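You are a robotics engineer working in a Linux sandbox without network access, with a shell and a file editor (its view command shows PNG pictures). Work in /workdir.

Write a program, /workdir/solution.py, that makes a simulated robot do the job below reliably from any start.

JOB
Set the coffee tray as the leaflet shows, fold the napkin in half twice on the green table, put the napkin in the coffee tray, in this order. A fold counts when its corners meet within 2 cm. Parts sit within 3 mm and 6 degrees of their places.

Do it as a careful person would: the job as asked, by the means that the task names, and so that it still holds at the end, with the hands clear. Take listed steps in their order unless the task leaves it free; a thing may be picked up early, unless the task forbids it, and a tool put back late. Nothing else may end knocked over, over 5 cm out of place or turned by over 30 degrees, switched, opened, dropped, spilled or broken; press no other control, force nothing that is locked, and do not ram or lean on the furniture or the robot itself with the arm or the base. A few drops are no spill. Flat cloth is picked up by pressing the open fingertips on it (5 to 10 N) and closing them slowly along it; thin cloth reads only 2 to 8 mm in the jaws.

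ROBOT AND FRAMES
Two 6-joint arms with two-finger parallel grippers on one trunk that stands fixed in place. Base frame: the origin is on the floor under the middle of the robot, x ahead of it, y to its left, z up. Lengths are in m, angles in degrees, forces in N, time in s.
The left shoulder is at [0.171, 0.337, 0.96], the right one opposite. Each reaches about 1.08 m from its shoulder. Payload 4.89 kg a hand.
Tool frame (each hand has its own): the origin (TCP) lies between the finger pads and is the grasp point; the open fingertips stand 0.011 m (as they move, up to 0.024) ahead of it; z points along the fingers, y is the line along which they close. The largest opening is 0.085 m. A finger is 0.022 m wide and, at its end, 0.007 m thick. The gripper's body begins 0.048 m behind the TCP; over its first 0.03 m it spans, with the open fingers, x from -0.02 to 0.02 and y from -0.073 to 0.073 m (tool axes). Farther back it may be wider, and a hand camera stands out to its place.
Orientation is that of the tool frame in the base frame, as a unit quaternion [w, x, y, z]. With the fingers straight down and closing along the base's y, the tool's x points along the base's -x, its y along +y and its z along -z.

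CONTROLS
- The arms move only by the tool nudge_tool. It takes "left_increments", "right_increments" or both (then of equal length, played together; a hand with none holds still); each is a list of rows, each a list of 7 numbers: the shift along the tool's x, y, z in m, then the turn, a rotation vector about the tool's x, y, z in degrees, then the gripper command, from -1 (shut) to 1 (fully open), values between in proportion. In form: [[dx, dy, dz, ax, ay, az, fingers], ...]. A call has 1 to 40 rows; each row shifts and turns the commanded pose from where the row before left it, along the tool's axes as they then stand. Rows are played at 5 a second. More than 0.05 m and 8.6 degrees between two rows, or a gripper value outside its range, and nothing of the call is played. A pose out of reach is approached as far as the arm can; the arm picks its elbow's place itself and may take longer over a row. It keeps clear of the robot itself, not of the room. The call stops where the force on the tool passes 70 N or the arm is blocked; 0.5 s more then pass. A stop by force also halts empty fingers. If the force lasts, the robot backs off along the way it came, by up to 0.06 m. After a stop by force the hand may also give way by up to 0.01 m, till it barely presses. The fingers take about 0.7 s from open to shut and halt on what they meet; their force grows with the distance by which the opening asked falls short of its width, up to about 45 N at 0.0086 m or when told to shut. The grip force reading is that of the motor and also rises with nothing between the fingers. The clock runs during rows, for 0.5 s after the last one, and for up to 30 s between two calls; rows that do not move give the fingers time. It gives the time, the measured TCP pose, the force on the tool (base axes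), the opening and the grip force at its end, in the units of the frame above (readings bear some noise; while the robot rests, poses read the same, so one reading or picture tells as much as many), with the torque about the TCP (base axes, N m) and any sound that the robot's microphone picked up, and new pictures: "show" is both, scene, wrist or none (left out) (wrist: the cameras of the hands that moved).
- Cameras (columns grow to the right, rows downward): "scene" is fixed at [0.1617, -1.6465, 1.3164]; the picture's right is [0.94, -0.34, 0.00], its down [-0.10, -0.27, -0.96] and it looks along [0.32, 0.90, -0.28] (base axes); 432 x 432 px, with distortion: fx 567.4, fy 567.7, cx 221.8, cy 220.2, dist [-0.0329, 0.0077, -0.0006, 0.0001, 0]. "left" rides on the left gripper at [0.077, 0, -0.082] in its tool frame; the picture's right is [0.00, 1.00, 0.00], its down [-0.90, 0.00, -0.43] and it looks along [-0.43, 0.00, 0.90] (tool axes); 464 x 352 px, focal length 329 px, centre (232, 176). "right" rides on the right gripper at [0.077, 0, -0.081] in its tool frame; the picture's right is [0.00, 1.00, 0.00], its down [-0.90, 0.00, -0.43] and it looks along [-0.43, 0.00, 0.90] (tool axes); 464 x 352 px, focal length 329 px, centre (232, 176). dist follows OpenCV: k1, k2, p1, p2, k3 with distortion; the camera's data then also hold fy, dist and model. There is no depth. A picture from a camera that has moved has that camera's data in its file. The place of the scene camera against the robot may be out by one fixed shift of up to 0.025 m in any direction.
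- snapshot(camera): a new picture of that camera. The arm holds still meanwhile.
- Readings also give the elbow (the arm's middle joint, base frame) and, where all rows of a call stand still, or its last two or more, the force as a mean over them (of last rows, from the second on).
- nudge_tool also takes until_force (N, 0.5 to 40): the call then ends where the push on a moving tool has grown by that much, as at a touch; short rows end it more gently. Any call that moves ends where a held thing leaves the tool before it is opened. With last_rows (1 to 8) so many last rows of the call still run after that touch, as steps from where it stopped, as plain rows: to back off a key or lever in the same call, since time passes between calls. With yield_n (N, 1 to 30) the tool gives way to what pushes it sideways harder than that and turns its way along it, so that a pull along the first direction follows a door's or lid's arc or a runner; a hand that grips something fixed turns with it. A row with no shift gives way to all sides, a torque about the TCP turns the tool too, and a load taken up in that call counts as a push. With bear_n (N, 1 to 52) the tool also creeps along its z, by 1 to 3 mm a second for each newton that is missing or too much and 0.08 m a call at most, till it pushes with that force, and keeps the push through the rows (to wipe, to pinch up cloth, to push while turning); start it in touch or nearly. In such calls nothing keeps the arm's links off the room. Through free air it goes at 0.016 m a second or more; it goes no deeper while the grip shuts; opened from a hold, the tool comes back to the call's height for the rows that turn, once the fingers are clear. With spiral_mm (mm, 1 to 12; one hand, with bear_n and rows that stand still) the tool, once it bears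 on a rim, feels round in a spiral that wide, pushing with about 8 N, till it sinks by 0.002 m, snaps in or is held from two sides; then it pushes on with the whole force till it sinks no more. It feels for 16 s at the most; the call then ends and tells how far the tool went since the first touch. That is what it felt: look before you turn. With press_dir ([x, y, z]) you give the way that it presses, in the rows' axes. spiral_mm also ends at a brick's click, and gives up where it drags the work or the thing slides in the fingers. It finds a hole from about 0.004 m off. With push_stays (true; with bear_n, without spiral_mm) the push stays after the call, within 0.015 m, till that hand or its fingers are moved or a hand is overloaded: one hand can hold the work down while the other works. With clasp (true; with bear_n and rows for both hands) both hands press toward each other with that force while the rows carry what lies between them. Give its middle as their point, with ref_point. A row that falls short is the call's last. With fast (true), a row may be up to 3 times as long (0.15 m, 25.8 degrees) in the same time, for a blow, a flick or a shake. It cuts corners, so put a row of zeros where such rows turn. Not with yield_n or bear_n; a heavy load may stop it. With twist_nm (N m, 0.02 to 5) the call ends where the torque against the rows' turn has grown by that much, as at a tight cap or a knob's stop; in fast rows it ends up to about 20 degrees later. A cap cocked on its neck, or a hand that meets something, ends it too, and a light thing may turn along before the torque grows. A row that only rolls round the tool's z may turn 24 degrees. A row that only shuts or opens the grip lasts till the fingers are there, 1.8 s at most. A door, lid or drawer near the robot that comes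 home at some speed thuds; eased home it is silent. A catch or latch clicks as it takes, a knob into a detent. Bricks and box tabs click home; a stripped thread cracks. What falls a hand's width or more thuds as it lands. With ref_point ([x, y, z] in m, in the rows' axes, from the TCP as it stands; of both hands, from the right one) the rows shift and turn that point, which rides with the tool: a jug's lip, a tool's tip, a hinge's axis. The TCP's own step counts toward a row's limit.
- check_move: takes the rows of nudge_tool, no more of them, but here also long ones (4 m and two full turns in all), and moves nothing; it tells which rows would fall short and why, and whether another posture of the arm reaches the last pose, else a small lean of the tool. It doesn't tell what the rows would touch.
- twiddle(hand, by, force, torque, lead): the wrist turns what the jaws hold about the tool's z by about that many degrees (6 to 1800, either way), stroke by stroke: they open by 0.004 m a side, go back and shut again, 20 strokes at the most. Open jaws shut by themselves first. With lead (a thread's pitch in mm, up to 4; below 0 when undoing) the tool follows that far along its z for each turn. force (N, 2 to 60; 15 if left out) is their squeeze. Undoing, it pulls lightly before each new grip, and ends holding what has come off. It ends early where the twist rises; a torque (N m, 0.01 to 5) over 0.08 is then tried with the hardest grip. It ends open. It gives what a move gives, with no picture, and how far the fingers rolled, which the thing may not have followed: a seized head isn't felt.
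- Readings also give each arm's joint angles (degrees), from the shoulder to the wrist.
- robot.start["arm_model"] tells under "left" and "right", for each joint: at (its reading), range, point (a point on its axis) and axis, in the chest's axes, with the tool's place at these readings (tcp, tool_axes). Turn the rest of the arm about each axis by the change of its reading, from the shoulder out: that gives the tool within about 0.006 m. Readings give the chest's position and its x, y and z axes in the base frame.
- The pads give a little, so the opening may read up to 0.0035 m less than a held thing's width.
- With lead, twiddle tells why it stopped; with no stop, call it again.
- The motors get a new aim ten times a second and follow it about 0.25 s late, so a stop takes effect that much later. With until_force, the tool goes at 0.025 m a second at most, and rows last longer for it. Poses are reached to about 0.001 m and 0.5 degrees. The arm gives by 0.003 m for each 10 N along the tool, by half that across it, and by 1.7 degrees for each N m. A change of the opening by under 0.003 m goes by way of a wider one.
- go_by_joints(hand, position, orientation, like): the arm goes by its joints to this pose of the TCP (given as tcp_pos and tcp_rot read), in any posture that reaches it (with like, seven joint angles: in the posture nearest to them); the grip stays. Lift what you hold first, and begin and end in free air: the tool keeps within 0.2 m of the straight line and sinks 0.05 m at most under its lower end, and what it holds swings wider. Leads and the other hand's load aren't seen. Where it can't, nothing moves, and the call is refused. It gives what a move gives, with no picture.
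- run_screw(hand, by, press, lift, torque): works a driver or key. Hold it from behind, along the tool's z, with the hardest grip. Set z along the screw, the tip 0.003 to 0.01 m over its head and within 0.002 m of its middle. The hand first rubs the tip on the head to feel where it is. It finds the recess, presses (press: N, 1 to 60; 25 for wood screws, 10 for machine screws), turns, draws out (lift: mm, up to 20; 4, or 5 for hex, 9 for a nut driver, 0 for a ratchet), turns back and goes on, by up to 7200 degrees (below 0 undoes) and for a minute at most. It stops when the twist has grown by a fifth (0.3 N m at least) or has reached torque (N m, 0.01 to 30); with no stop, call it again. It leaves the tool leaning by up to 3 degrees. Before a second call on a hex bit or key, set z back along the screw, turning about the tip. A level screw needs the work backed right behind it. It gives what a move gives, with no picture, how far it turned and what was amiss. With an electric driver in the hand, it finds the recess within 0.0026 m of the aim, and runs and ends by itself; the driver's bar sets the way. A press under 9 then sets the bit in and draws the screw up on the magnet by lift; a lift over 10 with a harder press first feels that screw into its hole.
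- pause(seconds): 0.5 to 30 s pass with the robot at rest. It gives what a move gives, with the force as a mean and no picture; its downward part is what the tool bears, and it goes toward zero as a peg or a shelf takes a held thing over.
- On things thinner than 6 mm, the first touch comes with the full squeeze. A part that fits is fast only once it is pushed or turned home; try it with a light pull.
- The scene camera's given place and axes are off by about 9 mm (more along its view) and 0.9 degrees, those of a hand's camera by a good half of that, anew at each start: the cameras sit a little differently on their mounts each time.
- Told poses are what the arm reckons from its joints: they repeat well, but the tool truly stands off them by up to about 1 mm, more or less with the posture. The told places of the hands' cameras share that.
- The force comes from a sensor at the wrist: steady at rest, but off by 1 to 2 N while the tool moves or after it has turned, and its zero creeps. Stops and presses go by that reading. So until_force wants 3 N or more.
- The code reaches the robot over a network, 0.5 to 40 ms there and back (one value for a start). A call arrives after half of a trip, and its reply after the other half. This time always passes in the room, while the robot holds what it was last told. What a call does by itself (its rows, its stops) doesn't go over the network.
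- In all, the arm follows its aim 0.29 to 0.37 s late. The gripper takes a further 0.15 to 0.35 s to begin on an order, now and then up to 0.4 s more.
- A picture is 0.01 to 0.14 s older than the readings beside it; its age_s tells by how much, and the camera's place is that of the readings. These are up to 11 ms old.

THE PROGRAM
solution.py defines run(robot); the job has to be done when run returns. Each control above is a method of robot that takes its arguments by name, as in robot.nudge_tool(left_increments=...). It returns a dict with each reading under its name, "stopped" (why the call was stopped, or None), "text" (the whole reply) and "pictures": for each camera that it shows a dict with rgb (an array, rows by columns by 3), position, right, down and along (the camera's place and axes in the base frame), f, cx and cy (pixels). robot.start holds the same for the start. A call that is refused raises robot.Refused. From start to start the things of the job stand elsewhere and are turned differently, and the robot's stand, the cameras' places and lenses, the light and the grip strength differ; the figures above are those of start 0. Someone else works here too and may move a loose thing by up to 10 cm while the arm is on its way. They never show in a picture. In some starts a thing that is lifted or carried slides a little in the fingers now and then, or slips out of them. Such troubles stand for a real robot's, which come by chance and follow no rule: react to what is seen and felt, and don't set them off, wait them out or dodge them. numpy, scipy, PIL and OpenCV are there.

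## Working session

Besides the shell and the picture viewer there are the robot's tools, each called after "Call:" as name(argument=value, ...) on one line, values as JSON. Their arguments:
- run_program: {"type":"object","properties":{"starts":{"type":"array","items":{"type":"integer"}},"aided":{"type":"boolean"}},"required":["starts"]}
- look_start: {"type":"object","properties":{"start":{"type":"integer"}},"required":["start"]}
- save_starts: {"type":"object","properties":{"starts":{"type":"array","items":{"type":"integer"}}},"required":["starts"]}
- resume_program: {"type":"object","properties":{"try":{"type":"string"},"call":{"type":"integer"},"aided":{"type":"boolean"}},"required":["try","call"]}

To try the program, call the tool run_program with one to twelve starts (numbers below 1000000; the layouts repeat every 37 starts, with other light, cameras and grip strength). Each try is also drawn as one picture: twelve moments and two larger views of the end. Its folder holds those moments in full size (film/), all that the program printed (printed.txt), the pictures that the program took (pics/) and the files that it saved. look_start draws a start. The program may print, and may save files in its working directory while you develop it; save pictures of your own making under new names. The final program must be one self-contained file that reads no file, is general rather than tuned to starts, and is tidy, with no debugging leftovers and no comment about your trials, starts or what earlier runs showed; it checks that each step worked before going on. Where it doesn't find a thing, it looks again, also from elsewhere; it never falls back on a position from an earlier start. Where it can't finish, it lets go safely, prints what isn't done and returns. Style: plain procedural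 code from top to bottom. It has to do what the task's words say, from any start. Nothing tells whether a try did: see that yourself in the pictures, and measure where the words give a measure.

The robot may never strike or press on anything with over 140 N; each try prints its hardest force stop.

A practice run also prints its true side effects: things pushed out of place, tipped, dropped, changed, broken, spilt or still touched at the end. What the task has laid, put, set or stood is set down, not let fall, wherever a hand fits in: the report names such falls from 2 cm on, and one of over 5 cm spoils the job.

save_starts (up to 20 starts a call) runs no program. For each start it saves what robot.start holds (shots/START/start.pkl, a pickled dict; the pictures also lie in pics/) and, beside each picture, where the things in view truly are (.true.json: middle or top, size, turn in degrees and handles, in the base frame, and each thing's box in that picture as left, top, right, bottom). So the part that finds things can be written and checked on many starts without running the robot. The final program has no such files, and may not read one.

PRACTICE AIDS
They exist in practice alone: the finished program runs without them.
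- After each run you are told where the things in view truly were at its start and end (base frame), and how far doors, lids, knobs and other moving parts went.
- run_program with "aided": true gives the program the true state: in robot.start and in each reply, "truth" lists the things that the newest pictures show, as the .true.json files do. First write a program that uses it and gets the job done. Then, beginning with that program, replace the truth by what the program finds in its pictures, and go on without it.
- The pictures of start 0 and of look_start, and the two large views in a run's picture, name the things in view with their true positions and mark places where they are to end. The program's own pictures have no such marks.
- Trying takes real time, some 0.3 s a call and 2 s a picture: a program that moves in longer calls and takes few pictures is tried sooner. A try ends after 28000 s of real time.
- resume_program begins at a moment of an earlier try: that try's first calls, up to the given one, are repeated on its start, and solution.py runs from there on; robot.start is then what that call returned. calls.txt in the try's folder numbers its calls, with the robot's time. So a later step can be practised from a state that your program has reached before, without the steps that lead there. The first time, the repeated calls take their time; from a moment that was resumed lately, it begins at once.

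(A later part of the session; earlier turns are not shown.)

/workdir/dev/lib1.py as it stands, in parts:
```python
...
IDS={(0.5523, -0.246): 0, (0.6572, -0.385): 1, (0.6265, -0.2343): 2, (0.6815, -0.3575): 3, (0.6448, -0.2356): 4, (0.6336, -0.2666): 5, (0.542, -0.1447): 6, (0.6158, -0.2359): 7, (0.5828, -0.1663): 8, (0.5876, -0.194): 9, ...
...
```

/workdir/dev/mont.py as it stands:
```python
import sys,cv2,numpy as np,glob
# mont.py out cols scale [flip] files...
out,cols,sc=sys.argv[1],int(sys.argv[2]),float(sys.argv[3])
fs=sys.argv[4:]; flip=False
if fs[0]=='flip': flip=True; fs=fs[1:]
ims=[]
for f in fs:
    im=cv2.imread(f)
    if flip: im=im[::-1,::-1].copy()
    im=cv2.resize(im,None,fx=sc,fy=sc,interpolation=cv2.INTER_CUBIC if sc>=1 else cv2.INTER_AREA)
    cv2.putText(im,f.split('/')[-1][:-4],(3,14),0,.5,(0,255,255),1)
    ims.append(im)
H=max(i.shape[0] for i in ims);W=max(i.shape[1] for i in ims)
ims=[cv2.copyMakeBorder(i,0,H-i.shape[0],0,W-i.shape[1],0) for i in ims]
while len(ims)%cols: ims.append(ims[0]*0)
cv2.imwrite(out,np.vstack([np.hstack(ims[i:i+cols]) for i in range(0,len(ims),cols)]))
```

```bash
cd /workdir; sed -n '/^def run/,$p' solution.py; cat shots/0/pics/000_scene.true.json 2>/dev/null | head -150; ls shots/0 shots/0/pics
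```

```text
def run(robot):
    begin(robot)
    s=start_id(robot)
    tr=A([t for t in robot.start['truth'] if t['name']=='coffee tray' and 'centre' in t][0]['centre'])
    sg,mode,f={5:(-1,'fold',7),11:(1,'perp',10),4:(1,'par',7),20:(-1,'centre',10),17:(1,'corner',10)}[s]
    Y=S['nap'][:,1].mean(); X=tr[0]-.175+.055
    fold1(X=X,Y=Y,f=f)
    c=S['nap']; a,b=(c[0]+c[3])/2,(c[1]+c[2])/2; u,v,yaw=frame(a,b); M=(a+b)/2
    w=.06
    spec={'left':(M-u*.018,ori(yaw),w,None),'right':(M-u*.135,ori(yaw,28),w,None)}
    go({'right':(tool(spec['right'][0]+[-.05,0,.15],ori(yaw,28),w),ori(yaw,28),w)})
    go({'left':(tool(spec['left'][0]+[0,0,.15],ori(yaw),w),ori(yaw),w)})
    pinch(spec,f=f,z0=.748)
    H=.17-w/2
    go({h:(tool(spec[h][0]+[0,0,H],spec[h][1],0),None,0) for h in spec},step=.02)
    snap('scene')
    laydown({h:spec[h][0]+sg*v*.05 for h in spec},{h:spec[h][1] for h in spec},sg*v,H,20,zend=.755)
    go({h:(None,None,.025) for h in spec},n=1)
    go({h:(pose(h)[0]+[0,.04*sg,.05],None,None) for h in spec},step=.02)
    go({h:(pose(h)[0]+[0,0,.1],None,None) for h in spec})
    go({'left':([.6,Y+.35,.97],ori(),.085)})
    go({'right':([X-.01,Y,.88],ori(),.085)})
    snap('right'); spread4()
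    K=S['nap'].mean(0); K[2]=.741
    C=K-u*.072+sg*v*.072
    T=tr+[.031,-.031,0]; e=A([0,-1.,0]); h='right'
    if mode=='fold': P,R,w,d=C-v*.04,ori(yaw),.06,None; end=T+e*.045; H=.14
    if mode=='perp': P,R,w,d=C-v*.005,ori(yaw),.06,v; end=T+e*.01; H=.11
    if mode=='par': P,R,w,d=C-v*.055,ori(yaw-90),.07,None; end=T+e*.055; H=.165
    if mode=='centre': P,R,w,d=C,ori(yaw),.085,None; end=T; H=.1
    if mode=='corner': P,R,w,d=K+(v-u)*.03,ori(yaw+45),.06,None; end=T+e*.045+[.045,0,0]; H=.2; e=A([1,-1.,0])/2**.5
    pinch({h:(P,R,w,d)},f=f,z0=.76)
    go({h:(tool(P+[0,0,.24],R,0),None,0)},step=.02)
    snap('scene')
    R=Rot.from_euler('z',-yaw,degrees=True).as_matrix()@R
    run_=0.0 if mode=='centre' else H
    go({h:(tool(A([*(end-e*run_)[:2],.98]),R,0),R,0)},step=.025)
    laydown({h:end},{h:R},e,H,20 if mode=='fold' else 0,run=run_,zend=.762 if mode=='fold' else .753)
    snap('right')
    if mode=='fold':
        go({h:(None,None,.025)},n=1)
    else:
        go({h:(None,None,None)},n=5,bear_n=4)
        q,Q=pose(h); d=np.zeros(3) if d is None else A([0,1.,0])
        play({h:[(q-d*w/2*t,Q,w*t) for t in np.arange(1,9)/8]},bear_n=4)
    go({h:(pose(h)[0]+[0,-.02*(mode=='fold'),.06],None,None)},step=.02)
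    go({h:([T[0]-.08,T[1],.9],ori(),.085)})
    snap('right'); spread4()
{"time_s": 0.0, "things": [{"name": "coffee beaker", "centre": [0.754, 0.403, 0.768], "size": [0.048, 0.048, 0.056], "yaw": 151.0, "tilt": 0, "foot_top_z": [0.74, 0.796], "box": [183, 195, 195, 213]}, {"name": "coffee beaker", "centre": [0.666, 0.142, 0.768], "size": [0.048, 0.048, 0.056], "yaw": -98.0, "tilt": 0, "foot_top_z": [0.74, 0.796], "box": [179, 214, 193, 234]}, {"name": "coffee beaker", "centre": [0.693, 0.317, 0.768], "size": [0.048, 0.048, 0.056], "yaw": -30.0, "tilt": 0, "foot_top_z": [0.74, 0.796], "box": [173, 202, 186, 220]}, {"name": "sugar pot", "centre": [0.793, 0.215, 0.763], "size": [0.048, 0.048, 0.046], "yaw": 142.0, "tilt": 0, "foot_top_z": [0.74, 0.786], "box": [208, 209, 221, 224]}, {"name": "sugar pot lid", "centre": [0.85, 0.357, 0.755], "size": [0.049, 0.049, 0.03], "yaw": -86.0, "tilt": 0, "foot_top_z": [0.74, 0.77], "box": [210, 204, 223, 211]}, {"name": "milk carafe", "centre": [0.934, 0.223, 0.783], "size": [0.048, 0.048, 0.086], "yaw": 125.0, "tilt": 0, "foot_top_z": [0.74, 0.826], "box": [243, 195, 257, 220]}, {"name": "napkin", "centre": [0.831, -0.041, 0.74], "corners": [[0.949, 0.134, 0.741], [0.65, 0.086, 0.741], [0.702, -0.211, 0.741], [1.002, -0.164, 0.741]], "top_z": 0.743, "own_corners": [[0.65, 0.086, 0.741], [0.702, -0.211, 0.741], [1.002, -0.164, 0.741], [0.949, 0.134, 0.741]], "lies_open": 1.0, "box": [187, 224, 317, 264]}, {"name": "green table", "top": [0.935, -0.07, 0.74], "size": [1.38, 0.7], "yaw": -90.0}, {"name": "coffee tray", "top": [0.791, -0.411, 0.746], "size": [0.206, 0.196], "yaw": -90.0}, {"name": "coffee tray", "centre": [0.76, -0.38, 0.749], "size": [0.286, 0.276, 0.018], "yaw": -90.0, "tilt": 0, "foot_top_z": [0.74, 0.758], "box": [209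, 255, 350, 315]}]}shots/0:
pics
start.pkl

shots/0/pics:
000_left.json
000_left.png
000_left.true.json
000_right.json
000_right.png
000_right.true.json
000_scene.json
000_scene.png
000_scene.true.json
```

View /workdir/start0/pics/000_scene.png

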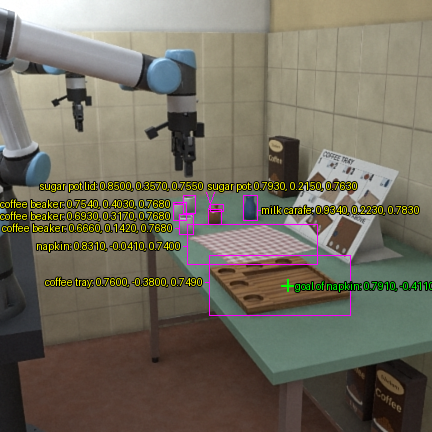

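```bash
cd /workdir; python3 dev/mont.py dev/m.png 2 1.6 flip runs/004_start0/pics/020_right.png runs/004_start0/pics/022_right.png; ls runs/004_start0/pics/*.png; ls runs/011_start5 runs/011_start5/pics
```

```text
runs/004_start0/pics/000_left.png
runs/004_start0/pics/000_right.png
runs/004_start0/pics/000_scene.png
runs/004_start0/pics/004_right.png
runs/004_start0/pics/006_right.png
runs/004_start0/pics/008_right.png
runs/004_start0/pics/011_right.png
runs/004_start0/pics/013_right.png
runs/004_start0/pics/015_right.png
runs/004_start0/pics/017_right.png
runs/004_start0/pics/020_right.png
runs/004_start0/pics/022_right.png
runs/004_start0/pics/024_left.png
runs/004_start0/pics/027_left.png
runs/011_start5:
calls.txt
film
film.png
log.txt
pics
printed.txt
solution.py

runs/011_start5/pics:
000_left.json
000_left.png
000_right.json
000_right.png
000_scene.json
000_scene.png
019_right.json
019_right.png
032_scene.json
032_scene.png
043_right.json
043_right.png
053_scene.json
053_scene.png
060_right.json
060_right.png
064_right.json
064_right.png
```

View /workdir/dev/m.png

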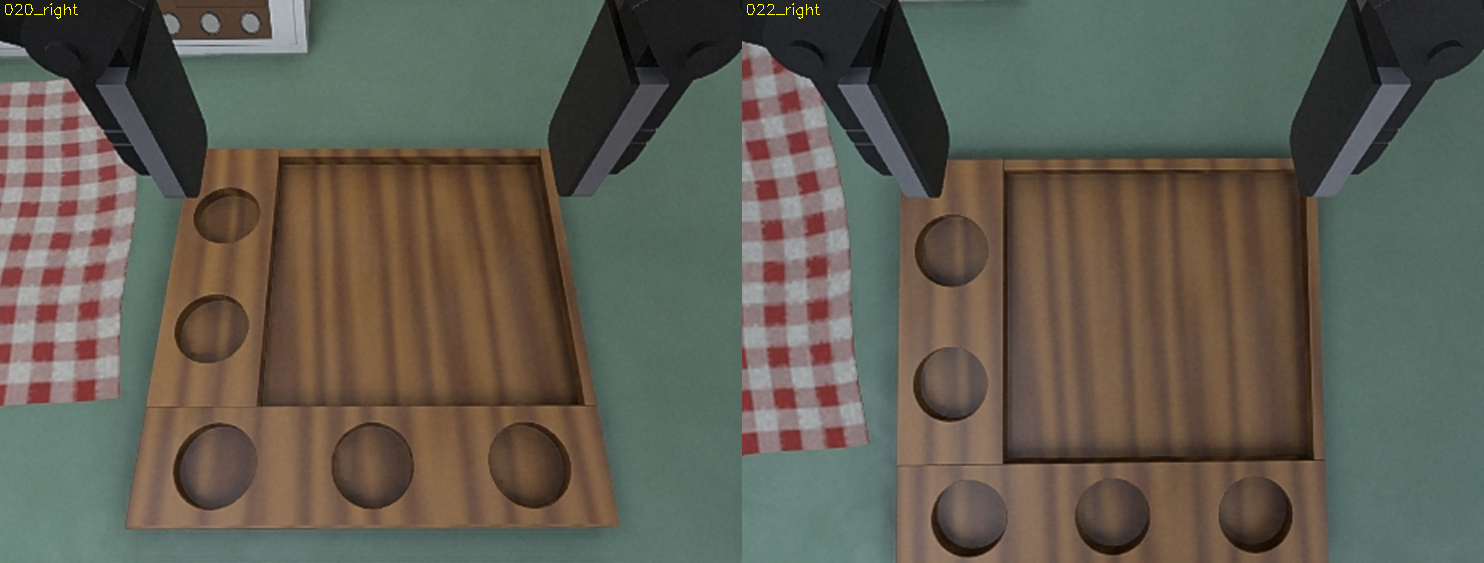

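```bash
cd /workdir; python3 -c "import mujoco" 2>&1; sed -n '/^def run/,$p' runs/010_start5/solution.py; for s in 5 9 11 15; do echo == $s; grep -e napkin -e RES runs/010_start$s/log.txt | cut -c1-220; done
```

```text
def run(robot):
    begin(robot)
    NL,NR,FR,FL=S['nap']
    s=start_id(robot)
    u=(FL+FR-NL-NR); u/=np.linalg.norm(u); v=A([-u[1],u[0],0]); yaw=np.degrees(np.arctan2(u[1],u[0]))
    w,ins,tilt,w2={5:(.06,.015,35,.06),11:(.085,.015,35,.085),15:(.07,.025,0,.07),9:(.06,.012,20,.085)}[s]
    spec={'left':((NL+FL)/2-v*ins,ori(yaw-90),w,None),'right':((NR+FR)/2+v*ins,ori(yaw+90),w,None)}
    spec={'left':((NL+FL)/2-v*ins,ori(yaw+90),w,None),'right':((NR+FR)/2+v*ins,ori(yaw-90),w,None)}
    pinch(spec,dw=.005)
    snap('right')
    H=.17-w/2
    go({h:(tool(spec[h][0]+[0,0,H],spec[h][1],0),None,0) for h in spec},step=.015)
    snap('scene')
    ends={h:spec[h][0]-u*.10 for h in spec}
    laydown(ends,{h:spec[h][1] for h in spec},-u,H,tilt)
    snap('right')
    go({h:(None,None,.025) for h in spec},n=1)
    go({h:(pose(h)[0]+[-.04,0,.05],None,None) for h in spec},step=.015)
    go({h:(pose(h)[0]+[0,0,.1],None,None) for h in spec})
    N=(NL+NR)/2
    go({'right':([N[0]+.04,N[1],.93],ori(),.085),'left':([.6,.45,1.0],ori(),.085)})
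    snap('right')
    c=S['nap']; log('RES',(c[3]-c[0])*1000,(c[2]-c[1])*1000)
    a,b=(c[0]+c[3])/2,(c[1]+c[2])/2; v=(a-b)*[1,1,0]; v/=np.linalg.norm(v); u=A([v[1],-v[0],0]); yaw=np.degrees(np.arctan2(u[1],u[0]))
    P=(a+b)/2-u*.073
    spec={'right':(P,ori(yaw),w2,None)}
    pinch(spec,dw=.005)
    snap('right')
    H=.17-w2/2
    go({h:(tool(spec[h][0]+[0,0,H],spec[h][1],0),None,0) for h in spec},step=.015)
    snap('scene')
    laydown({'right':P-v*.06},{'right':spec['right'][1]},-v,H,35)
    snap('right')
    go({h:(None,None,.025) for h in spec},n=1)
    go({h:(pose(h)[0]+[0,-.04,.05],None,None) for h in spec},step=.015)
    go({'right':([P[0]-.02,P[1],.9],ori(),.085)})
    snap('right')
    c=S['nap']; log('RES',((c-c.mean(0))*1000).round().tolist())
== 5
   napkin right [[0.683, 0.221, 0.741], [0.667, -0.081, 0.741], [0.923, -0.099, 0.741], [0.935, 0.203, 0.741]] 0.759 0.88 {}
   napkin scene [[0.794, 0.216, 0.746], [0.794, -0.087, 0.743], [0.796, -0.092, 0.744], [0.819, 0.209, 0.75]] 0.893 0.11 {}
   napkin right [[0.838, 0.216, 0.741], [0.823, -0.086, 0.741], [0.824, -0.091, 0.741], [0.835, 0.211, 0.742]] 0.766 0.53 {}
   napkin right [[0.838, 0.216, 0.741], [0.823, -0.086, 0.741], [0.824, -0.091, 0.741], [0.835, 0.211, 0.742]] 0.759 0.54 {}
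RES [-3. -5.  1.] [ 1. -5.  0.]
   napkin right [[0.839, 0.191, 0.741], [0.828, -0.059, 0.741], [0.829, -0.061, 0.742], [0.838, 0.179, 0.742]] 0.782 0.42 {}
   napkin scene [[0.821, 0.101, 0.745], [0.829, 0.069, 0.747], [0.841, 0.053, 0.759], [0.814, 0.098, 0.76]] 0.906 0.1 {}
   napkin right [[0.829, 0.138, 0.741], [0.827, 0.129, 0.741], [0.84, 0.114, 0.741], [0.824, 0.121, 0.744]] 0.784 0.26 {}
   napkin right [[0.829, 0.138, 0.741], [0.827, 0.129, 0.741], [0.84, 0.114, 0.741], [0.824, 0.122, 0.744]] 0.773 0.27 {}
RES [[-1.0, 12.0, -1.0], [-3.0, 3.0, -1.0], [10.0, -12.0, -1.0], [-6.0, -4.0, 2.0]]
== 9
   napkin right [[0.651, 0.157, 0.741], [0.661, -0.146, 0.741], [0.917, -0.142, 0.741], [0.905, 0.161, 0.741]] 0.758 0.87 {}
   napkin scene [[0.756, 0.161, 0.746], [0.79, -0.14, 0.744], [0.797, -0.146, 0.744], [0.78, 0.155, 0.748]] 0.893 0.11 {}
   napkin right [[0.796, 0.168, 0.741], [0.818, -0.134, 0.741], [0.819, -0.142, 0.741], [0.8, 0.16, 0.741]] 0.768 0.51 {}
   napkin right [[0.796, 0.168, 0.741], [0.818, -0.134, 0.741], [0.819, -0.142, 0.741], [0.801, 0.16, 0.741]] 0.759 0.53 {}
RES [ 5. -8.  0.] [ 1. -8.  0.]
   napkin right [[0.798, 0.14, 0.741], [0.804, -0.098, 0.741], [0.804, -0.106, 0.741], [0.804, 0.127, 0.741]] 0.784 0.4 {}
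   napkin scene [[0.807, 0.04, 0.741], [0.787, -0.015, 0.757], [0.792, -0.018, 0.748], [0.811, 0.027, 0.75]] 0.895 0.12 {}
   napkin right [[0.805, 0.082, 0.741], [0.786, 0.056, 0.742], [0.791, 0.059, 0.741], [0.81, 0.064, 0.741]] 0.779 0.28 {}
   napkin right [[0.804, 0.082, 0.741], [0.787, 0.056, 0.742], [0.791, 0.059, 0.741], [0.81, 0.066, 0.741]] 0.778 0.3 {}
RES [[6.0, 16.0, -0.0], [-11.0, -10.0, 1.0], [-7.0, -7.0, -0.0], [12.0, 0.0, -0.0]]
== 11
   napkin right [[0.603, 0.184, 0.741], [0.611, -0.119, 0.741], [0.88, -0.117, 0.741], [0.871, 0.186, 0.741]] 0.76 0.92 {}
   napkin scene [[0.604, 0.184, 0.741], [0.612, -0.118, 0.741], [0.862, -0.125, 0.741], [0.874, 0.178, 0.741]] 0.755 0.9 {}
   napkin right [[0.604, 0.184, 0.741], [0.612, -0.118, 0.741], [0.862, -0.125, 0.741], [0.874, 0.178, 0.741]] 0.755 0.9 {}
   napkin right [[0.604, 0.184, 0.741], [0.612, -0.118, 0.741], [0.862, -0.125, 0.741], [0.874, 0.178, 0.741]] 0.755 0.9 {}
RES [270.  -6.   0.] [250.  -7.   0.]
   napkin right [[0.598, 0.14, 0.741], [0.595, -0.063, 0.741], [0.85, -0.123, 0.741], [0.867, 0.178, 0.741]] 0.765 0.79 {}
   napkin scene [[0.595, 0.062, 0.764], [0.608, 0.03, 0.754], [0.761, -0.108, 0.741], [0.786, 0.163, 0.741]] 0.888 0.42 {}
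   napkin right [[0.574, 0.063, 0.741], [0.616, 0.079, 0.741], [0.71, -0.061, 0.741], [0.771, 0.161, 0.741]] 0.787 0.4 {}
   napkin right [[0.572, 0.063, 0.741], [0.615, 0.08, 0.741], [0.71, -0.061, 0.741], [0.771, 0.161, 0.741]] 0.785 0.4 {}
RES [[-95.0, 2.0, 0.0], [-52.0, 19.0, 0.0], [43.0, -122.0, 0.0], [104.0, 100.0, 0.0]]
== 15
   napkin right [[0.647, 0.187, 0.741], [0.62, -0.115, 0.741], [0.874, -0.144, 0.741], [0.905, 0.157, 0.741]] 0.757 0.9 {}
   napkin scene [[0.742, 0.194, 0.764], [0.705, -0.098, 0.741], [0.774, -0.147, 0.758], [0.809, 0.15, 0.741]] 0.888 0.2 {}
   napkin right [[0.764, 0.197, 0.741], [0.753, -0.071, 0.741], [0.773, -0.144, 0.741], [0.809, 0.153, 0.741]] 0.768 0.53 {}
   napkin right [[0.765, 0.197, 0.741], [0.753, -0.071, 0.741], [0.773, -0.144, 0.741], [0.809, 0.153, 0.741]] 0.758 0.55 {}
RES [ 44. -44.   0.] [ 20. -73.   0.]
   napkin right [[0.761, 0.169, 0.741], [0.765, -0.04, 0.741], [0.773, -0.115, 0.741], [0.801, 0.129, 0.741]] 0.792 0.44 {}
   napkin scene [[0.756, 0.039, 0.762], [0.786, 0.027, 0.769], [0.76, -0.034, 0.741], [0.759, 0.05, 0.782]] 0.907 0.14 {}
   napkin right [[0.769, 0.088, 0.754], [0.794, 0.082, 0.76], [0.784, 0.076, 0.741], [0.791, 0.052, 0.747]] 0.777 0.23 {}
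   napkin right [[0.767, 0.097, 0.751], [0.793, 0.089, 0.759], [0.784, 0.08, 0.741], [0.793, 0.059, 0.748]] 0.777 0.25 {}
RES [[-17.0, 16.0, 1.0], [9.0, 8.0, 9.0], [-0.0, -1.0, -9.0], [9.0, -22.0, -2.0]]
```

```bash
cd /workdir; for s in 5 4 11; do echo == $s; head -24 runs/011_start$s/log.txt | cut -c1-150 | tail -17; done; cat runs/011_start4/calls.txt | head -14 | cut -c1-200
```

```text
== 5
  7.2 right [ 0.7939 -0.0756  0.7639] -> [0.7939, -0.0756, 0.764] [1.9, 1.5, -0.6] 0.0604 0.0
  8.8 left [0.8078 0.197  0.7637] -> [0.8081, 0.1969, 0.76] [1.1, 3.2, 6.9] 0.0608 1.5
  8.8 right [ 0.7939 -0.0756  0.764 ] -> [0.7941, -0.0759, 0.7595] [0.5, 0.3, 7.6] 0.0608 1.5
RES press left [-0.093  -0.0552  0.0003] [-0.0873 -0.2411  0.0618] [0.2 0.3 7.9]
RES press right [ 0.0636  0.0772 -0.0298] [-0.0789  0.0831 -0.3452] [-1.4 -1.2  8.2]
  19.7 left [0.8081 0.1969 0.76  ] -> [0.8081, 0.1964, 0.7655] [0.8, 3.0, 7.3] 0.0048 4.1
  19.7 right [ 0.7941 -0.0759  0.7595] -> [0.7937, -0.0752, 0.7652] [2.3, 1.6, 6.4] 0.0052 2.9
RES width [0.0048, 0.0052]
stopped stopped in row 3 (right hand): the held thing left the tool; the commanded pose is now the measured one
  20.8 left [0.8072 0.1965 0.905 ] -> [0.8078, 0.1968, 0.786] [0.9, 3.3, -1.5] 0.002 26.3
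  20.8 right [ 0.7933 -0.0755  0.905 ] -> [0.7936, -0.0754, 0.7839] [2.1, 1.6, -0.5] 0.0 22.1
  22.8 left [0.81   0.1967 0.904 ] -> [0.8099, 0.1958, 0.904] [1.0, 2.9, -1.5] 0.002 26.3
  22.8 right [ 0.81   -0.0757  0.904 ] -> [0.8091, -0.0755, 0.9045] [0.7, 2.0, -1.5] 0.0 22.0
  24.1 left [0.81   0.1967 0.904 ] -> [0.8096, 0.1968, 0.9037] [1.2, 2.6, -1.3] 0.002 26.9
  24.1 right [ 0.81   -0.0757  0.904 ] -> [0.8105, -0.0764, 0.904] [1.4, 1.5, -1.6] 0.0 22.3
  28.4 left [0.6299 0.1967 0.7738] -> [0.6302, 0.1968, 0.7743] [1.7, 2.7, -1.0] 0.002 26.7
  28.4 right [ 0.6299 -0.0757  0.7738] -> [0.6295, -0.0746, 0.7734] [1.7, 2.0, -0.9] 0.0 22.6
== 4
  8.0 right [ 0.7746 -0.095   0.7648] -> [0.7742, -0.0945, 0.7645] [2.7, -0.2, -5.5] 0.0604 0.0
  9.8 left [0.7517 0.1764 0.7638] -> [0.7521, 0.1766, 0.76] [1.1, -0.4, 8.1] 0.0607 1.6
  9.8 right [ 0.7742 -0.0945  0.7645] -> [0.7746, -0.0945, 0.7596] [1.1, -0.1, 8.8] 0.0617 4.0
RES press left [-0.201   0.0044  0.0297] [0.0776 0.0843 0.2819] [-0.6  0.5  7.9]
RES press right [0.3134 0.0956 0.0294] [ 0.0843 -0.0776  0.12  ] [-1.6  0.1 14.3]
  18.3 left [0.7521 0.1766 0.76  ] -> [0.7523, 0.1763, 0.7655] [2.0, -2.5, 5.9] 0.002 36.3
  18.3 right [ 0.7746 -0.0945  0.7596] -> [0.7752, -0.0946, 0.7653] [3.5, -1.2, 6.4] 0.005 3.9
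RES width [0.002, 0.005]
stopped stopped in row 4 (right hand): the held thing left the tool; the commanded pose is now the measured one
  19.5 left [0.7517 0.1766 0.905 ] -> [0.7533, 0.1767, 0.7917] [3.2, -0.4, -2.1] 0.002 37.2
  19.5 right [ 0.7743 -0.0951  0.905 ] -> [0.7754, -0.0954, 0.7879] [4.6, -0.5, -9.0] 0.0 30.0
  21.8 left [0.81  0.177 0.904] -> [0.8074, 0.1771, 0.904] [1.6, -0.1, -0.1] 0.002 36.8
  21.8 right [ 0.81   -0.0955  0.904 ] -> [0.8079, -0.0954, 0.9042] [2.9, -1.0, -7.0] 0.0 29.8
  23.1 left [0.81  0.177 0.904] -> [0.8102, 0.1776, 0.905] [1.8, -0.6, -0.2] 0.002 36.9
  23.1 right [ 0.81   -0.0955  0.904 ] -> [0.81, -0.0957, 0.9037] [2.8, -1.1, -6.5] 0.0 29.6
  27.5 left [0.6299 0.177  0.7738] -> [0.6294, 0.1765, 0.7741] [1.6, 1.2, 0.5] 0.002 37.0
  27.5 right [ 0.6299 -0.0955  0.7738] -> [0.6298, -0.0953, 0.7741] [1.6, -1.2, -5.1] 0.0 29.5
== 11
  7.6 right [ 0.7448 -0.1031  0.7647] -> [0.7448, -0.1029, 0.764] [-1.9, 1.1, -1.3] 0.0605 0.1
  9.8 left [0.7371 0.169  0.7639] -> [0.7378, 0.169, 0.7594] [-2.8, -2.4, 10.3] 0.0617 2.9
  9.8 right [ 0.7448 -0.1029  0.764 ] -> [0.7449, -0.103, 0.76] [-1.9, 1.0, 9.7] 0.06 3.1
RES press left [-0.1266 -0.1237  0.0196] [-0.0822  0.0798  0.0863] [-1.9 -0.1 10.7]
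RES press right [0.2185 0.0562 0.0004] [-0.0822  0.0798  0.0863] [ 0.  -0.1 11. ]
stopped stopped in row 10 (right hand): the held thing left the tool; the commanded pose is now the measured one
  16.3 left [0.7378 0.169  0.7594] -> [0.7375, 0.1683, 0.7655] [-0.6, -2.5, -0.1] 0.0091 0.1
  16.3 right [ 0.7449 -0.103   0.76  ] -> [0.7452, -0.1033, 0.7656] [-2.2, 0.6, 0.4] 0.0103 0.3
  18.5 left [0.7375 0.1683 0.7655] -> [0.739, 0.1684, 0.7652] [-0.1, -2.7, 10.0] 0.0019 22.8
  18.5 right [ 0.7452 -0.1033  0.7656] -> [0.7466, -0.1028, 0.7652] [-2.5, 1.3, 10.1] 0.0019 23.7
RES width [0.0019, 0.0019]
  20.6 left [0.7369 0.169  0.905 ] -> [0.737, 0.1686, 0.8991] [-0.9, -2.4, -2.0] 0.0019 22.7
  20.6 right [ 0.7451 -0.103   0.905 ] -> [0.7454, -0.1032, 0.8998] [-2.3, 1.5, -2.1] 0.0019 22.7
  22.0 left [0.81   0.1691 0.904 ] -> [0.8104, 0.1692, 0.9046] [-1.4, -2.9, -0.7] 0.0019 23.2
  22.0 right [ 0.81   -0.1031  0.904 ] -> [0.8099, -0.1031, 0.9037] [-1.5, 1.0, -2.1] 0.0019 22.9
  23.2 left [0.81   0.1691 0.904 ] -> [0.8102, 0.1691, 0.9041] [-0.9, -2.2, -0.8] 0.0019 22.8
  23.2 right [ 0.81   -0.1031  0.904 ] -> [0.81, -0.1031, 0.9037] [-1.5, 1.3, -2.1] 0.0019 22.9
1 4.6 s nudge_tool
2 5.5 s nudge_tool
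3 7.1 s nudge_tool
4 8.0 s nudge_tool
5 9.8 s nudge_tool
6 18.3 s nudge_tool
7 19.5 s nudge_tool
8 21.8 s nudge_tool
9 23.1 s nudge_tool
10 27.5 s nudge_tool
11 29.0 s nudge_tool
12 30.6 s nudge_tool
13 31.9 s nudge_tool
14 35.2 s nudge_tool
```

```bash
cd /workdir; cat > dev/lib2.py <<'EOF'
import numpy as np, cv2, pickle
from scipy.spatial.transform import Rotation as Rot
np.set_printoptions(precision=4,suppress=True,linewidth=200)
DOWN=np.array([[-1.,0,0],[0,1,0],[0,0,-1]])
S={'grip':{'left':.085,'right':.085}}
A=np.array
EX,EY,EZ=np.eye(3)
LOG=open('log.txt','w')
def log(*a): print(*a,file=LOG,flush=True)
def pose(h):
    r=S['last']; q=r[h+'_tcp_rot']
    return np.array(r[h+'_tcp_pos']), Rot.from_quat([q[1],q[2],q[3],q[0]]).as_matrix()
def Rz(t): return Rot.from_euler('z',t,degrees=True).as_matrix()
def ori(yaw=0,tilt=0): return Rz(yaw)@Rot.from_euler('y',-tilt,degrees=True).as_matrix()@DOWN
def gcmd(w): return float(np.clip(2*w/.085-1,-1,1))
def width(h): return S['last'][h+'_gripper_width']
def play(paths,**kw):
    rows={}
    for h,path in paths.items():
        p,R=pose(h); out=[]
        for p1,R1,w in path:
            out.append([*(R.T@(p1-p)).tolist(),*np.degrees(Rot.from_matrix(R.T@R1).as_rotvec()).tolist(),gcmd(w)])
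            p,R=p1,R1
        rows[h]=out; S['grip'][h]=w
    n=len(out)
    for i in range(0,n,40):
        S['last']=r=S['robot'].nudge_tool(**{h+'_increments':v[i:i+40] for h,v in rows.items()},**kw); S['n']+=1
        if r['stopped']: log('stopped',r['stopped'][:70]); break
    for h in paths:
        e=np.linalg.norm(paths[h][-1][0]-r[h+'_tcp_pos'])
        log('  #%d %.1f'%(S['n'],r['time']),h,np.round(paths[h][-1][0],4),'->',r[h+'_tcp_pos'],r[h+'_ft_force'],r[h+'_gripper_width'],r[h+'_grasp_force'],'SHORT' if e>.015 else '')
    return r
def go(goals,step=.04,turn=7.5,n=1,hold=0,**kw):
    full={}
    for h,(p1,R1,w) in goals.items():
        p,R=pose(h); w0=S['grip'][h]
        p1=p if p1 is None else A(p1,float); R1=R if R1 is None else R1; w=w0 if w is None else w
        rv=Rot.from_matrix(R.T@R1).as_rotvec()
        n=max(n,int(np.ceil(max(np.linalg.norm(p1-p)/step,np.degrees(np.linalg.norm(rv))/turn))))
        full[h]=p,R,w0,p1,rv,w
    return play({h:[(p+(p1-p)*t,R@Rot.from_rotvec(rv*t).as_matrix(),w0+(w-w0)*t) for t in [*(np.arange(1,n+1)/n)]+[1]*hold] for h,(p,R,w0,p1,rv,w) in full.items()},**kw)
def snap(c):
    r=S['robot'].snapshot(camera=c); S['n']+=1
    for t in r.get('truth',[]):
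        if t['name']=='napkin': log('   napkin',c,t['own_corners'],t['top_z'],t['lies_open']); S['nap']=A(t['own_corners']); S['top']=t['top_z']
    return r['pictures'][c]
def begin(robot):
    S['robot']=robot; S['last']=robot.start; S['n']=0
    for h in('left','right'): S['grip'][h]=robot.start[h+'_gripper_width']
    for t in robot.start.get('truth',[]):
        if t['name']=='napkin': S['nap']=A(t['own_corners'])
        if t['name']=='coffee tray' and 'centre' in t: S['tray']=A(t['centre'])
def tip(w): return float(np.interp(w,[0,.02,.04,.06,.085],[.024,.024,.0222,.0187,.011]))
EOF
grep -e '^IDS' dev/lib1.py >> dev/lib2.py; cat >> dev/lib2.py <<'EOF'
def start_id(robot):
    p=A(robot.start['right_tcp_pos'][:2]); return IDS[min(IDS,key=lambda k:np.linalg.norm(A(k)-p))]
def tool(P,R,w):
    s=np.sign(R[2,0]) if abs(R[2,0])>.05 else 0
    return A(P,float)-R[:,2]*tip(w)+s*.011*R[:,0]
def stretch(h,p,R):
    sg=1 if h=='left' else -1
    W=A(p)-.242*R[:,2]-[.06,.42*sg,.96]
    r=np.hypot(W[0],W[1]); a=np.arctan2(W[1],W[0])+sg*np.arcsin(.134/r)
    out=A([np.cos(a),np.sin(a),0]); side=A([-np.sin(a),np.cos(a),0])
    a5=np.cross(R[:,2],side); a5/=np.linalg.norm(a5)
    q=W-.1*a5
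    return np.hypot(q@out,q[2])
def lean(d,t): return Rot.from_rotvec(np.cross([0,0,1],d)*np.radians(t)).as_matrix()
def settle(hs,n=1): return go({h:(None,None,None) for h in hs},n=n)
def frame(a,b):
    v=(a-b)*[1,1,0]; v/=np.linalg.norm(v); u=A([v[1],-v[0],0]); return u,v,np.degrees(np.arctan2(u[1],u[0]))
def spread4(tag,cam='scene',d=None):
    snap(cam); c=S['nap']; D=np.linalg.norm(c[:,None]-c[None],axis=2); c=(c-c.mean(0))*1000
    log('RES',tag,round(D.max()*1000),'x',c[:,0].round().astype(int).tolist(),'y',c[:,1].round().astype(int).tolist(),'z',c[:,2].round().astype(int).tolist(),S['top'])
def pinch(spec,f=8,dw=.005,z0=.745,zup=.81):
    # spec: hand -> (P, R, w)
    go({h:(tool([*P[:2],zup],R,w),R,w) for h,(P,R,w) in spec.items()},hold=1)
    go({h:(tool([*P[:2],z0],R,w),R,w) for h,(P,R,w) in spec.items()},step=.02,hold=1)
    go({h:(None,None,None) for h in spec},n=5,bear_n=f)
    for k in range(4):
        ws={h:min(v[2],width(h)) for h,v in spec.items()}
        n=max(1,int(max(ws.values())/dw+.3))
        r=play({h:[(*pose(h),ws[h]*max(0,1-(i+1)/n)) for i in range(n+2)] for h in spec},bear_n=f)
        if not r['stopped']: break
    for k in range(3):
        if min(S['last'][h+'_grasp_force'] for h in spec)>15: break
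        go({h:(pose(h)[0]+EZ*.001,None,0) for h in spec},hold=3)
    log('width',[width(h) for h in spec])
def laydown(ends,Rs,d,H,tilt,run=.17,n=18,back=False):
    def at(h,t):
        R=lean(d,tilt*t)@Rs[h]; P=A(ends[h],float)-d*run*(1-t); P[2]=ends[h][2]+(.74+H-ends[h][2])*(1-t)
        return tool(P,R,0),R,0
    if back: return play({h:[at(h,t) for t in np.arange(n-1,-1,-1)/n] for h in ends})
    go({h:at(h,0) for h in ends},step=.02,turn=5,hold=4)
    play({h:[at(h,t) for t in np.arange(1,n+1)/n]+[at(h,1)] for h in ends})
def fold1(X,Y,w=.06,ins=.015,tilt=25,f=8):
    NL,NR,FR,FL=S['nap']
    u,v,yaw=frame(NL+FL,NR+FR)
    spec={'left':((NL+FL)/2-v*ins,ori(yaw+90),w),'right':((NR+FR)/2+v*ins,ori(yaw-90),w)}
    pinch(spec,f=f)
    H=.17-w/2
    go({h:(tool(spec[h][0]+[0,0,H],spec[h][1],0),None,0) for h in spec},step=.02,hold=1)
    half=np.linalg.norm(spec['left'][0]-spec['right'][0])/2
    laydown({'left':A([X,Y+half,.752]),'right':A([X,Y-half,.752])},{'left':ori(90),'right':ori(-90)},-EX,H,tilt)
    go({h:(None,None,.025) for h in spec},n=1)
    go({h:(pose(h)[0]+[-.04,0,.05],None,None) for h in spec},step=.02)
    go({h:(pose(h)[0]+[0,0,.1],None,None) for h in spec})
    go({'right':([X+.0,Y,.93],ori(),.085),'left':([.55,Y+.4,.97],ori(),.085)})
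    snap('right')
    c=S['nap']; log('RES fold1',((c[3]-c[0])*1000).round(),((c[2]-c[1])*1000).round())
EOF
cat dev/lib2.py > solution.py; cat >> solution.py <<'EOF'
def run(robot):
    begin(robot)
    s=start_id(robot); tr=S['tray']; front=tr[0]-.175; h='right'
    th,ins,zend,off={5:(50,.06,.751,.07),11:(70,.022,.752,.07),4:(88,-.003,.744,.07),20:(50,.06,.751,.085),17:(70,.022,.752,.085),9:(88,-.003,.744,.085)}[s]
    Y=S['nap'][:,1].mean(); X=front+.055
    fold1(X,Y)
    c=S['nap']; a,b=(c[0]+c[3])/2,(c[1]+c[2])/2; u,v,yaw=frame(a,b); M=(a+b)/2
    w=.085; P=M-u*off
    pinch({h:(P,ori(yaw),w)},z0=.748)
    spread4('pinched')
    H=.15
    go({h:(tool(P+[0,0,H],ori(yaw),0),None,0)},step=.015,hold=3)
    spread4('hang')
    E=A([front+ins,tr[1]+.143+.14,zend]); R0=ori(-90)
    laydown({h:E},{h:R0},-EX,H,th,n=20)
    spread4('laid')
    R=lean(-EX,th)@R0; up=R[:,1]*np.sign(R[2,1]); k=0 if th>80 else .5
    go({h:(tool(E+up*.05*k,R,.05),R,.05)},n=4,hold=1)
    go({h:(tool(E+up*.05*k-R[:,2]*.06,R,.05),R,.05)},step=.015,hold=2)
    spread4('free','right')
    go({h:(tool(E+up*.06*k-R[:,2]*.04,R,.06),R,.06)},step=.015)
    go({h:(tool(E+up*.06*k,R,.06),R,.06)},step=.01,hold=1)
    snap('right')
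    play({h:[(tool(E+up*w*k,R,w),R,w) for w in [*np.linspace(.055,0,12),0,0,0,0]]})
    spread4('clamped')
    laydown({h:E},{h:R0},-EX,H,th,n=20,back=True)
    go({h:(tool([*pose(h)[0][:2],1.01],R0,0),R0,0)},step=.02,hold=2)
    spread4('hang2')
    T=tr+[.031,-.031,0]; E=A([T[0],T[1]-.062,.76])
    go({h:(tool([E[0],E[1]+.14,1.01],ori(0),0),ori(0),0)},step=.02,turn=5,hold=2)
    laydown({h:E},{h:ori(0)},-EY,.16,45,run=.14,n=20)
    R=lean(-EY,45)@ori(0); up=R[:,1]*np.sign(R[2,1])
    go({h:(tool(E+up*.02,R,.04),R,.04)},n=4,hold=1)
    go({h:(tool(E+up*.02-R[:,2]*.06,R,.04),R,.04)},step=.015)
    go({h:([T[0]-.08,T[1],.92],ori(),.085)})
    spread4('tray','right')
EOF
```

```text
(no output)
```

Call:
run_program(starts=[5,11,4,20,17,9], aided=true)

```text
start 5: the program ran to its end; ended at 113 s after 44 calls; force stops 0; side effects: none; picture: runs/012_start5/film.png
truly, at the start (base frame, m): coffee beaker middle [0.716, 0.305, 0.768], turned 140.0 degrees; coffee beaker middle [0.683, 0.422, 0.768], turned 45.0 degrees; coffee beaker middle [0.925, 0.299, 0.768], turned -42.0 degrees; sugar pot middle [0.803, 0.244, 0.763], turned 65.0 degrees; sugar pot lid middle [0.844, 0.389, 0.755], turned -82.0 degrees; milk carafe middle [0.691, 0.541, 0.783], turned 127.0 degrees; napkin middle [0.805, 0.057, 0.74], its own corners [[0.657, 0.222, 0.741], [0.641, -0.08, 0.741], [0.944, -0.101, 0.741], [0.959, 0.201, 0.741]], 100% lying open; green table top [0.935, 0.03, 0.74], turned -90.0 degrees; coffee tray top [0.791, -0.311, 0.746], turned -90.0 degrees; coffee tray middle [0.76, -0.28, 0.749], turned -90.0 degrees
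truly, at the end (base frame, m): coffee beaker middle [0.716, 0.305, 0.768], turned 140.0 degrees; coffee beaker middle [0.683, 0.422, 0.768], turned 45.0 degrees; coffee beaker middle [0.925, 0.299, 0.768], turned -42.0 degrees; sugar pot middle [0.803, 0.244, 0.763], turned 65.0 degrees; sugar pot lid middle [0.844, 0.389, 0.755], turned -82.0 degrees; milk carafe middle [0.691, 0.541, 0.783], turned 127.0 degrees; napkin middle [0.789, -0.322, 0.756], its own corners [[0.865, -0.243, 0.747], [0.85, -0.284, 0.746], [0.848, -0.302, 0.747], [0.861, -0.249, 0.749]], 27% lying open; green table top [0.935, 0.03, 0.74], turned -90.0 degrees; coffee tray top [0.791, -0.311, 0.746], turned -90.0 degrees; coffee tray middle [0.76, -0.28, 0.749], turned -90.0 degrees

start 11: the program ran to its end; ended at 107 s after 46 calls; force stops 0; side effects: none; picture: runs/012_start11/film.png
truly, at the start (base frame, m): coffee beaker middle [0.64, 0.257, 0.768], turned 98.0 degrees; coffee beaker middle [0.613, 0.377, 0.768], turned 143.0 degrees; coffee beaker middle [0.704, 0.511, 0.768], turned -69.0 degrees; sugar pot middle [0.798, 0.389, 0.763], turned -154.0 degrees; sugar pot lid middle [0.809, 0.523, 0.755], turned -113.0 degrees; milk carafe middle [0.743, 0.266, 0.783], turned 41.0 degrees; napkin middle [0.746, 0.03, 0.74], its own corners [[0.585, 0.182, 0.741], [0.594, -0.12, 0.741], [0.897, -0.116, 0.741], [0.888, 0.186, 0.741]], 100% lying open; green table top [0.935, 0.03, 0.74], turned -90.0 degrees; coffee tray top [0.791, -0.311, 0.746], turned -90.0 degrees; coffee tray middle [0.76, -0.28, 0.749], turned -90.0 degrees
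truly, at the end (base frame, m): coffee beaker middle [0.64, 0.257, 0.768], turned 98.0 degrees; coffee beaker middle [0.613, 0.377, 0.768], turned 143.0 degrees; coffee beaker middle [0.704, 0.511, 0.768], turned -69.0 degrees; sugar pot middle [0.798, 0.389, 0.763], turned -154.0 degrees; sugar pot lid middle [0.809, 0.523, 0.755], turned -113.0 degrees; milk carafe middle [0.743, 0.266, 0.783], turned 41.0 degrees; napkin middle [0.675, 0.004, 0.752], its own corners [[0.74, -0.077, 0.741], [0.697, -0.035, 0.741], [0.662, -0.03, 0.74], [0.74, -0.078, 0.741]], 26% lying open; green table top [0.935, 0.03, 0.74], turned -90.0 degrees; coffee tray top [0.791, -0.311, 0.746], turned -90.0 degrees; coffee tray middle [0.76, -0.28, 0.749], turned -90.0 degrees

start 4: the program ran to its end; ended at 113 s after 44 calls; force stops 1, the hardest at 97 N; side effects: none; picture: runs/012_start4/film.png
truly, at the start (base frame, m): coffee beaker middle [0.879, 0.397, 0.768], turned 55.0 degrees; coffee beaker middle [0.665, 0.362, 0.768], turned -83.0 degrees; coffee beaker middle [0.697, 0.251, 0.768], turned -93.0 degrees; sugar pot middle [0.786, 0.253, 0.763], turned 154.0 degrees; sugar pot lid middle [0.724, 0.571, 0.755], turned 120.0 degrees; milk carafe middle [0.725, 0.436, 0.783], turned -12.0 degrees; napkin middle [0.768, 0.038, 0.74], its own corners [[0.599, 0.182, 0.741], [0.624, -0.12, 0.741], [0.927, -0.1, 0.741], [0.902, 0.201, 0.741]], 100% lying open; coffee tray top [0.791, -0.311, 0.746], turned -90.0 degrees; coffee tray middle [0.76, -0.28, 0.749], turned -90.0 degrees
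truly, at the end (base frame, m): coffee beaker middle [0.879, 0.397, 0.768], turned 55.0 degrees; coffee beaker middle [0.665, 0.362, 0.768], turned -83.0 degrees; coffee beaker middle [0.697, 0.251, 0.768], turned -93.0 degrees; sugar pot middle [0.786, 0.253, 0.763], turned 154.0 degrees; sugar pot lid middle [0.724, 0.571, 0.755], turned 120.0 degrees; milk carafe middle [0.725, 0.436, 0.783], turned -12.0 degrees; napkin middle [0.783, -0.334, 0.755], its own corners [[0.863, -0.259, 0.747], [0.846, -0.279, 0.747], [0.857, -0.294, 0.748], [0.859, -0.258, 0.747]], 27% lying open; green table top [0.935, 0.03, 0.74], turned -90.0 degrees; coffee tray top [0.791, -0.311, 0.746], turned -90.0 degrees; coffee tray middle [0.76, -0.28, 0.749], turned -90.0 degrees

start 20: the program ran to its end; ended at 109 s after 46 calls; force stops 0; side effects: none; picture: runs/012_start20/film.png
truly, at the start (base frame, m): coffee beaker middle [0.864, 0.248, 0.768], turned 139.0 degrees; coffee beaker middle [0.665, 0.444, 0.768], turned -169.0 degrees; coffee beaker middle [0.75, 0.464, 0.768], turned 158.0 degrees; sugar pot middle [0.669, 0.292, 0.763], turned 75.0 degrees; sugar pot lid middle [0.781, 0.244, 0.755], turned 24.0 degrees; milk carafe middle [0.852, 0.388, 0.783], turned -55.0 degrees; napkin middle [0.789, 0.029, 0.74], its own corners [[0.627, 0.18, 0.741], [0.638, -0.122, 0.741], [0.941, -0.117, 0.741], [0.93, 0.186, 0.741]], 100% lying open; green table top [0.935, 0.03, 0.74], turned -90.0 degrees; coffee tray top [0.791, -0.311, 0.746], turned -90.0 degrees; coffee tray middle [0.76, -0.28, 0.749], turned -90.0 degrees
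truly, at the end (base frame, m): coffee beaker middle [0.864, 0.248, 0.768], turned 139.0 degrees; coffee beaker middle [0.665, 0.444, 0.768], turned -169.0 degrees; coffee beaker middle [0.75, 0.464, 0.768], turned 158.0 degrees; sugar pot middle [0.669, 0.292, 0.763], turned 75.0 degrees; sugar pot lid middle [0.781, 0.244, 0.755], turned 24.0 degrees; milk carafe middle [0.852, 0.388, 0.783], turned -55.0 degrees; napkin middle [0.794, -0.315, 0.757], its own corners [[0.827, -0.213, 0.763], [0.826, -0.262, 0.747], [0.865, -0.251, 0.749], [0.835, -0.231, 0.763]], 26% lying open; green table top [0.935, 0.03, 0.74], turned -90.0 degrees; coffee tray top [0.791, -0.311, 0.746], turned -90.0 degrees; coffee tray middle [0.76, -0.28, 0.749], turned -90.0 degrees

start 17: the program ran to its end; ended at 99 s after 43 calls; force stops 0; side effects: none; picture: runs/012_start17/film.png
truly, at the start (base frame, m): coffee beaker middle [0.673, 0.361, 0.768], turned 173.0 degrees; coffee beaker middle [0.914, 0.311, 0.768], turned -24.0 degrees; coffee beaker middle [0.779, 0.413, 0.768], turned 6.0 degrees; sugar pot middle [0.791, 0.557, 0.763], turned -179.0 degrees; sugar pot lid middle [0.697, 0.588, 0.755], turned -37.0 degrees; milk carafe middle [0.781, 0.331, 0.783], turned 75.0 degrees; napkin middle [0.787, 0.087, 0.74], its own corners [[0.627, 0.241, 0.741], [0.633, -0.061, 0.741], [0.937, -0.061, 0.741], [0.931, 0.241, 0.741]], 100% lying open; green table top [0.935, 0.08, 0.74], turned -90.0 degrees; coffee tray top [0.791, -0.261, 0.746], turned -90.0 degrees; coffee tray middle [0.76, -0.23, 0.749], turned -90.0 degrees
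truly, at the end (base frame, m): coffee beaker middle [0.673, 0.361, 0.768], turned 173.0 degrees; coffee beaker middle [0.914, 0.311, 0.768], turned -24.0 degrees; coffee beaker middle [0.779, 0.413, 0.768], turned 6.0 degrees; sugar pot middle [0.791, 0.557, 0.763], turned -179.0 degrees; sugar pot lid middle [0.697, 0.588, 0.755], turned -37.0 degrees; milk carafe middle [0.781, 0.331, 0.783], turned 75.0 degrees; napkin middle [0.678, 0.044, 0.749], its own corners [[0.757, -0.029, 0.741], [0.739, -0.026, 0.741], [0.701, -0.026, 0.743], [0.742, -0.035, 0.741]], 28% lying open; green table top [0.935, 0.08, 0.74], turned -90.0 degrees; coffee tray top [0.791, -0.261, 0.746], turned -90.0 degrees; coffee tray middle [0.76, -0.23, 0.749], turned -90.0 degrees

start 9: the program ran to its end; ended at 150 s after 46 calls; force stops 2, the hardest at 319 N; side effects: ct napkin on the floor; picture: runs/012_start9/film.png
truly, at the start (base frame, m): coffee beaker middle [0.642, 0.37, 0.768], turned -168.0 degrees; coffee beaker middle [0.714, 0.285, 0.768], turned 173.0 degrees; coffee beaker middle [0.733, 0.206, 0.768], turned 114.0 degrees; sugar pot middle [0.854, 0.248, 0.763], turned 171.0 degrees; sugar pot lid middle [0.765, 0.455, 0.755], turned 45.0 degrees; milk carafe middle [0.869, 0.414, 0.783], turned -48.0 degrees; napkin middle [0.786, 0.004, 0.74], its own corners [[0.622, 0.154, 0.741], [0.636, -0.148, 0.741], [0.94, -0.14, 0.741], [0.926, 0.162, 0.741]], 100% lying open; green table top [0.935, -0.02, 0.74], turned -90.0 degrees; coffee tray top [0.791, -0.361, 0.746], turned -90.0 degrees; coffee tray middle [0.76, -0.33, 0.749], turned -90.0 degrees
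truly, at the end (base frame, m): coffee beaker middle [0.642, 0.37, 0.768], turned -168.0 degrees; coffee beaker middle [0.714, 0.285, 0.768], turned 173.0 degrees; coffee beaker middle [0.733, 0.206, 0.768], turned 114.0 degrees; sugar pot middle [0.854, 0.248, 0.763], turned 171.0 degrees; sugar pot lid middle [0.765, 0.455, 0.755], turned 45.0 degrees; milk carafe middle [0.869, 0.414, 0.783], turned -48.0 degrees; napkin middle [0.571, -0.043, 0.023], its own corners [[0.527, -0.049, 0.001], [0.561, -0.141, 0.001], [0.602, -0.168, 0.001], [0.529, 0.048, 0.001]], 24% lying open; green table top [0.935, -0.02, 0.74], turned -90.0 degrees; coffee tray top [0.791, -0.361, 0.746], turned -90.0 degrees; coffee tray middle [0.76, -0.33, 0.749], turned -90.0 degrees
```

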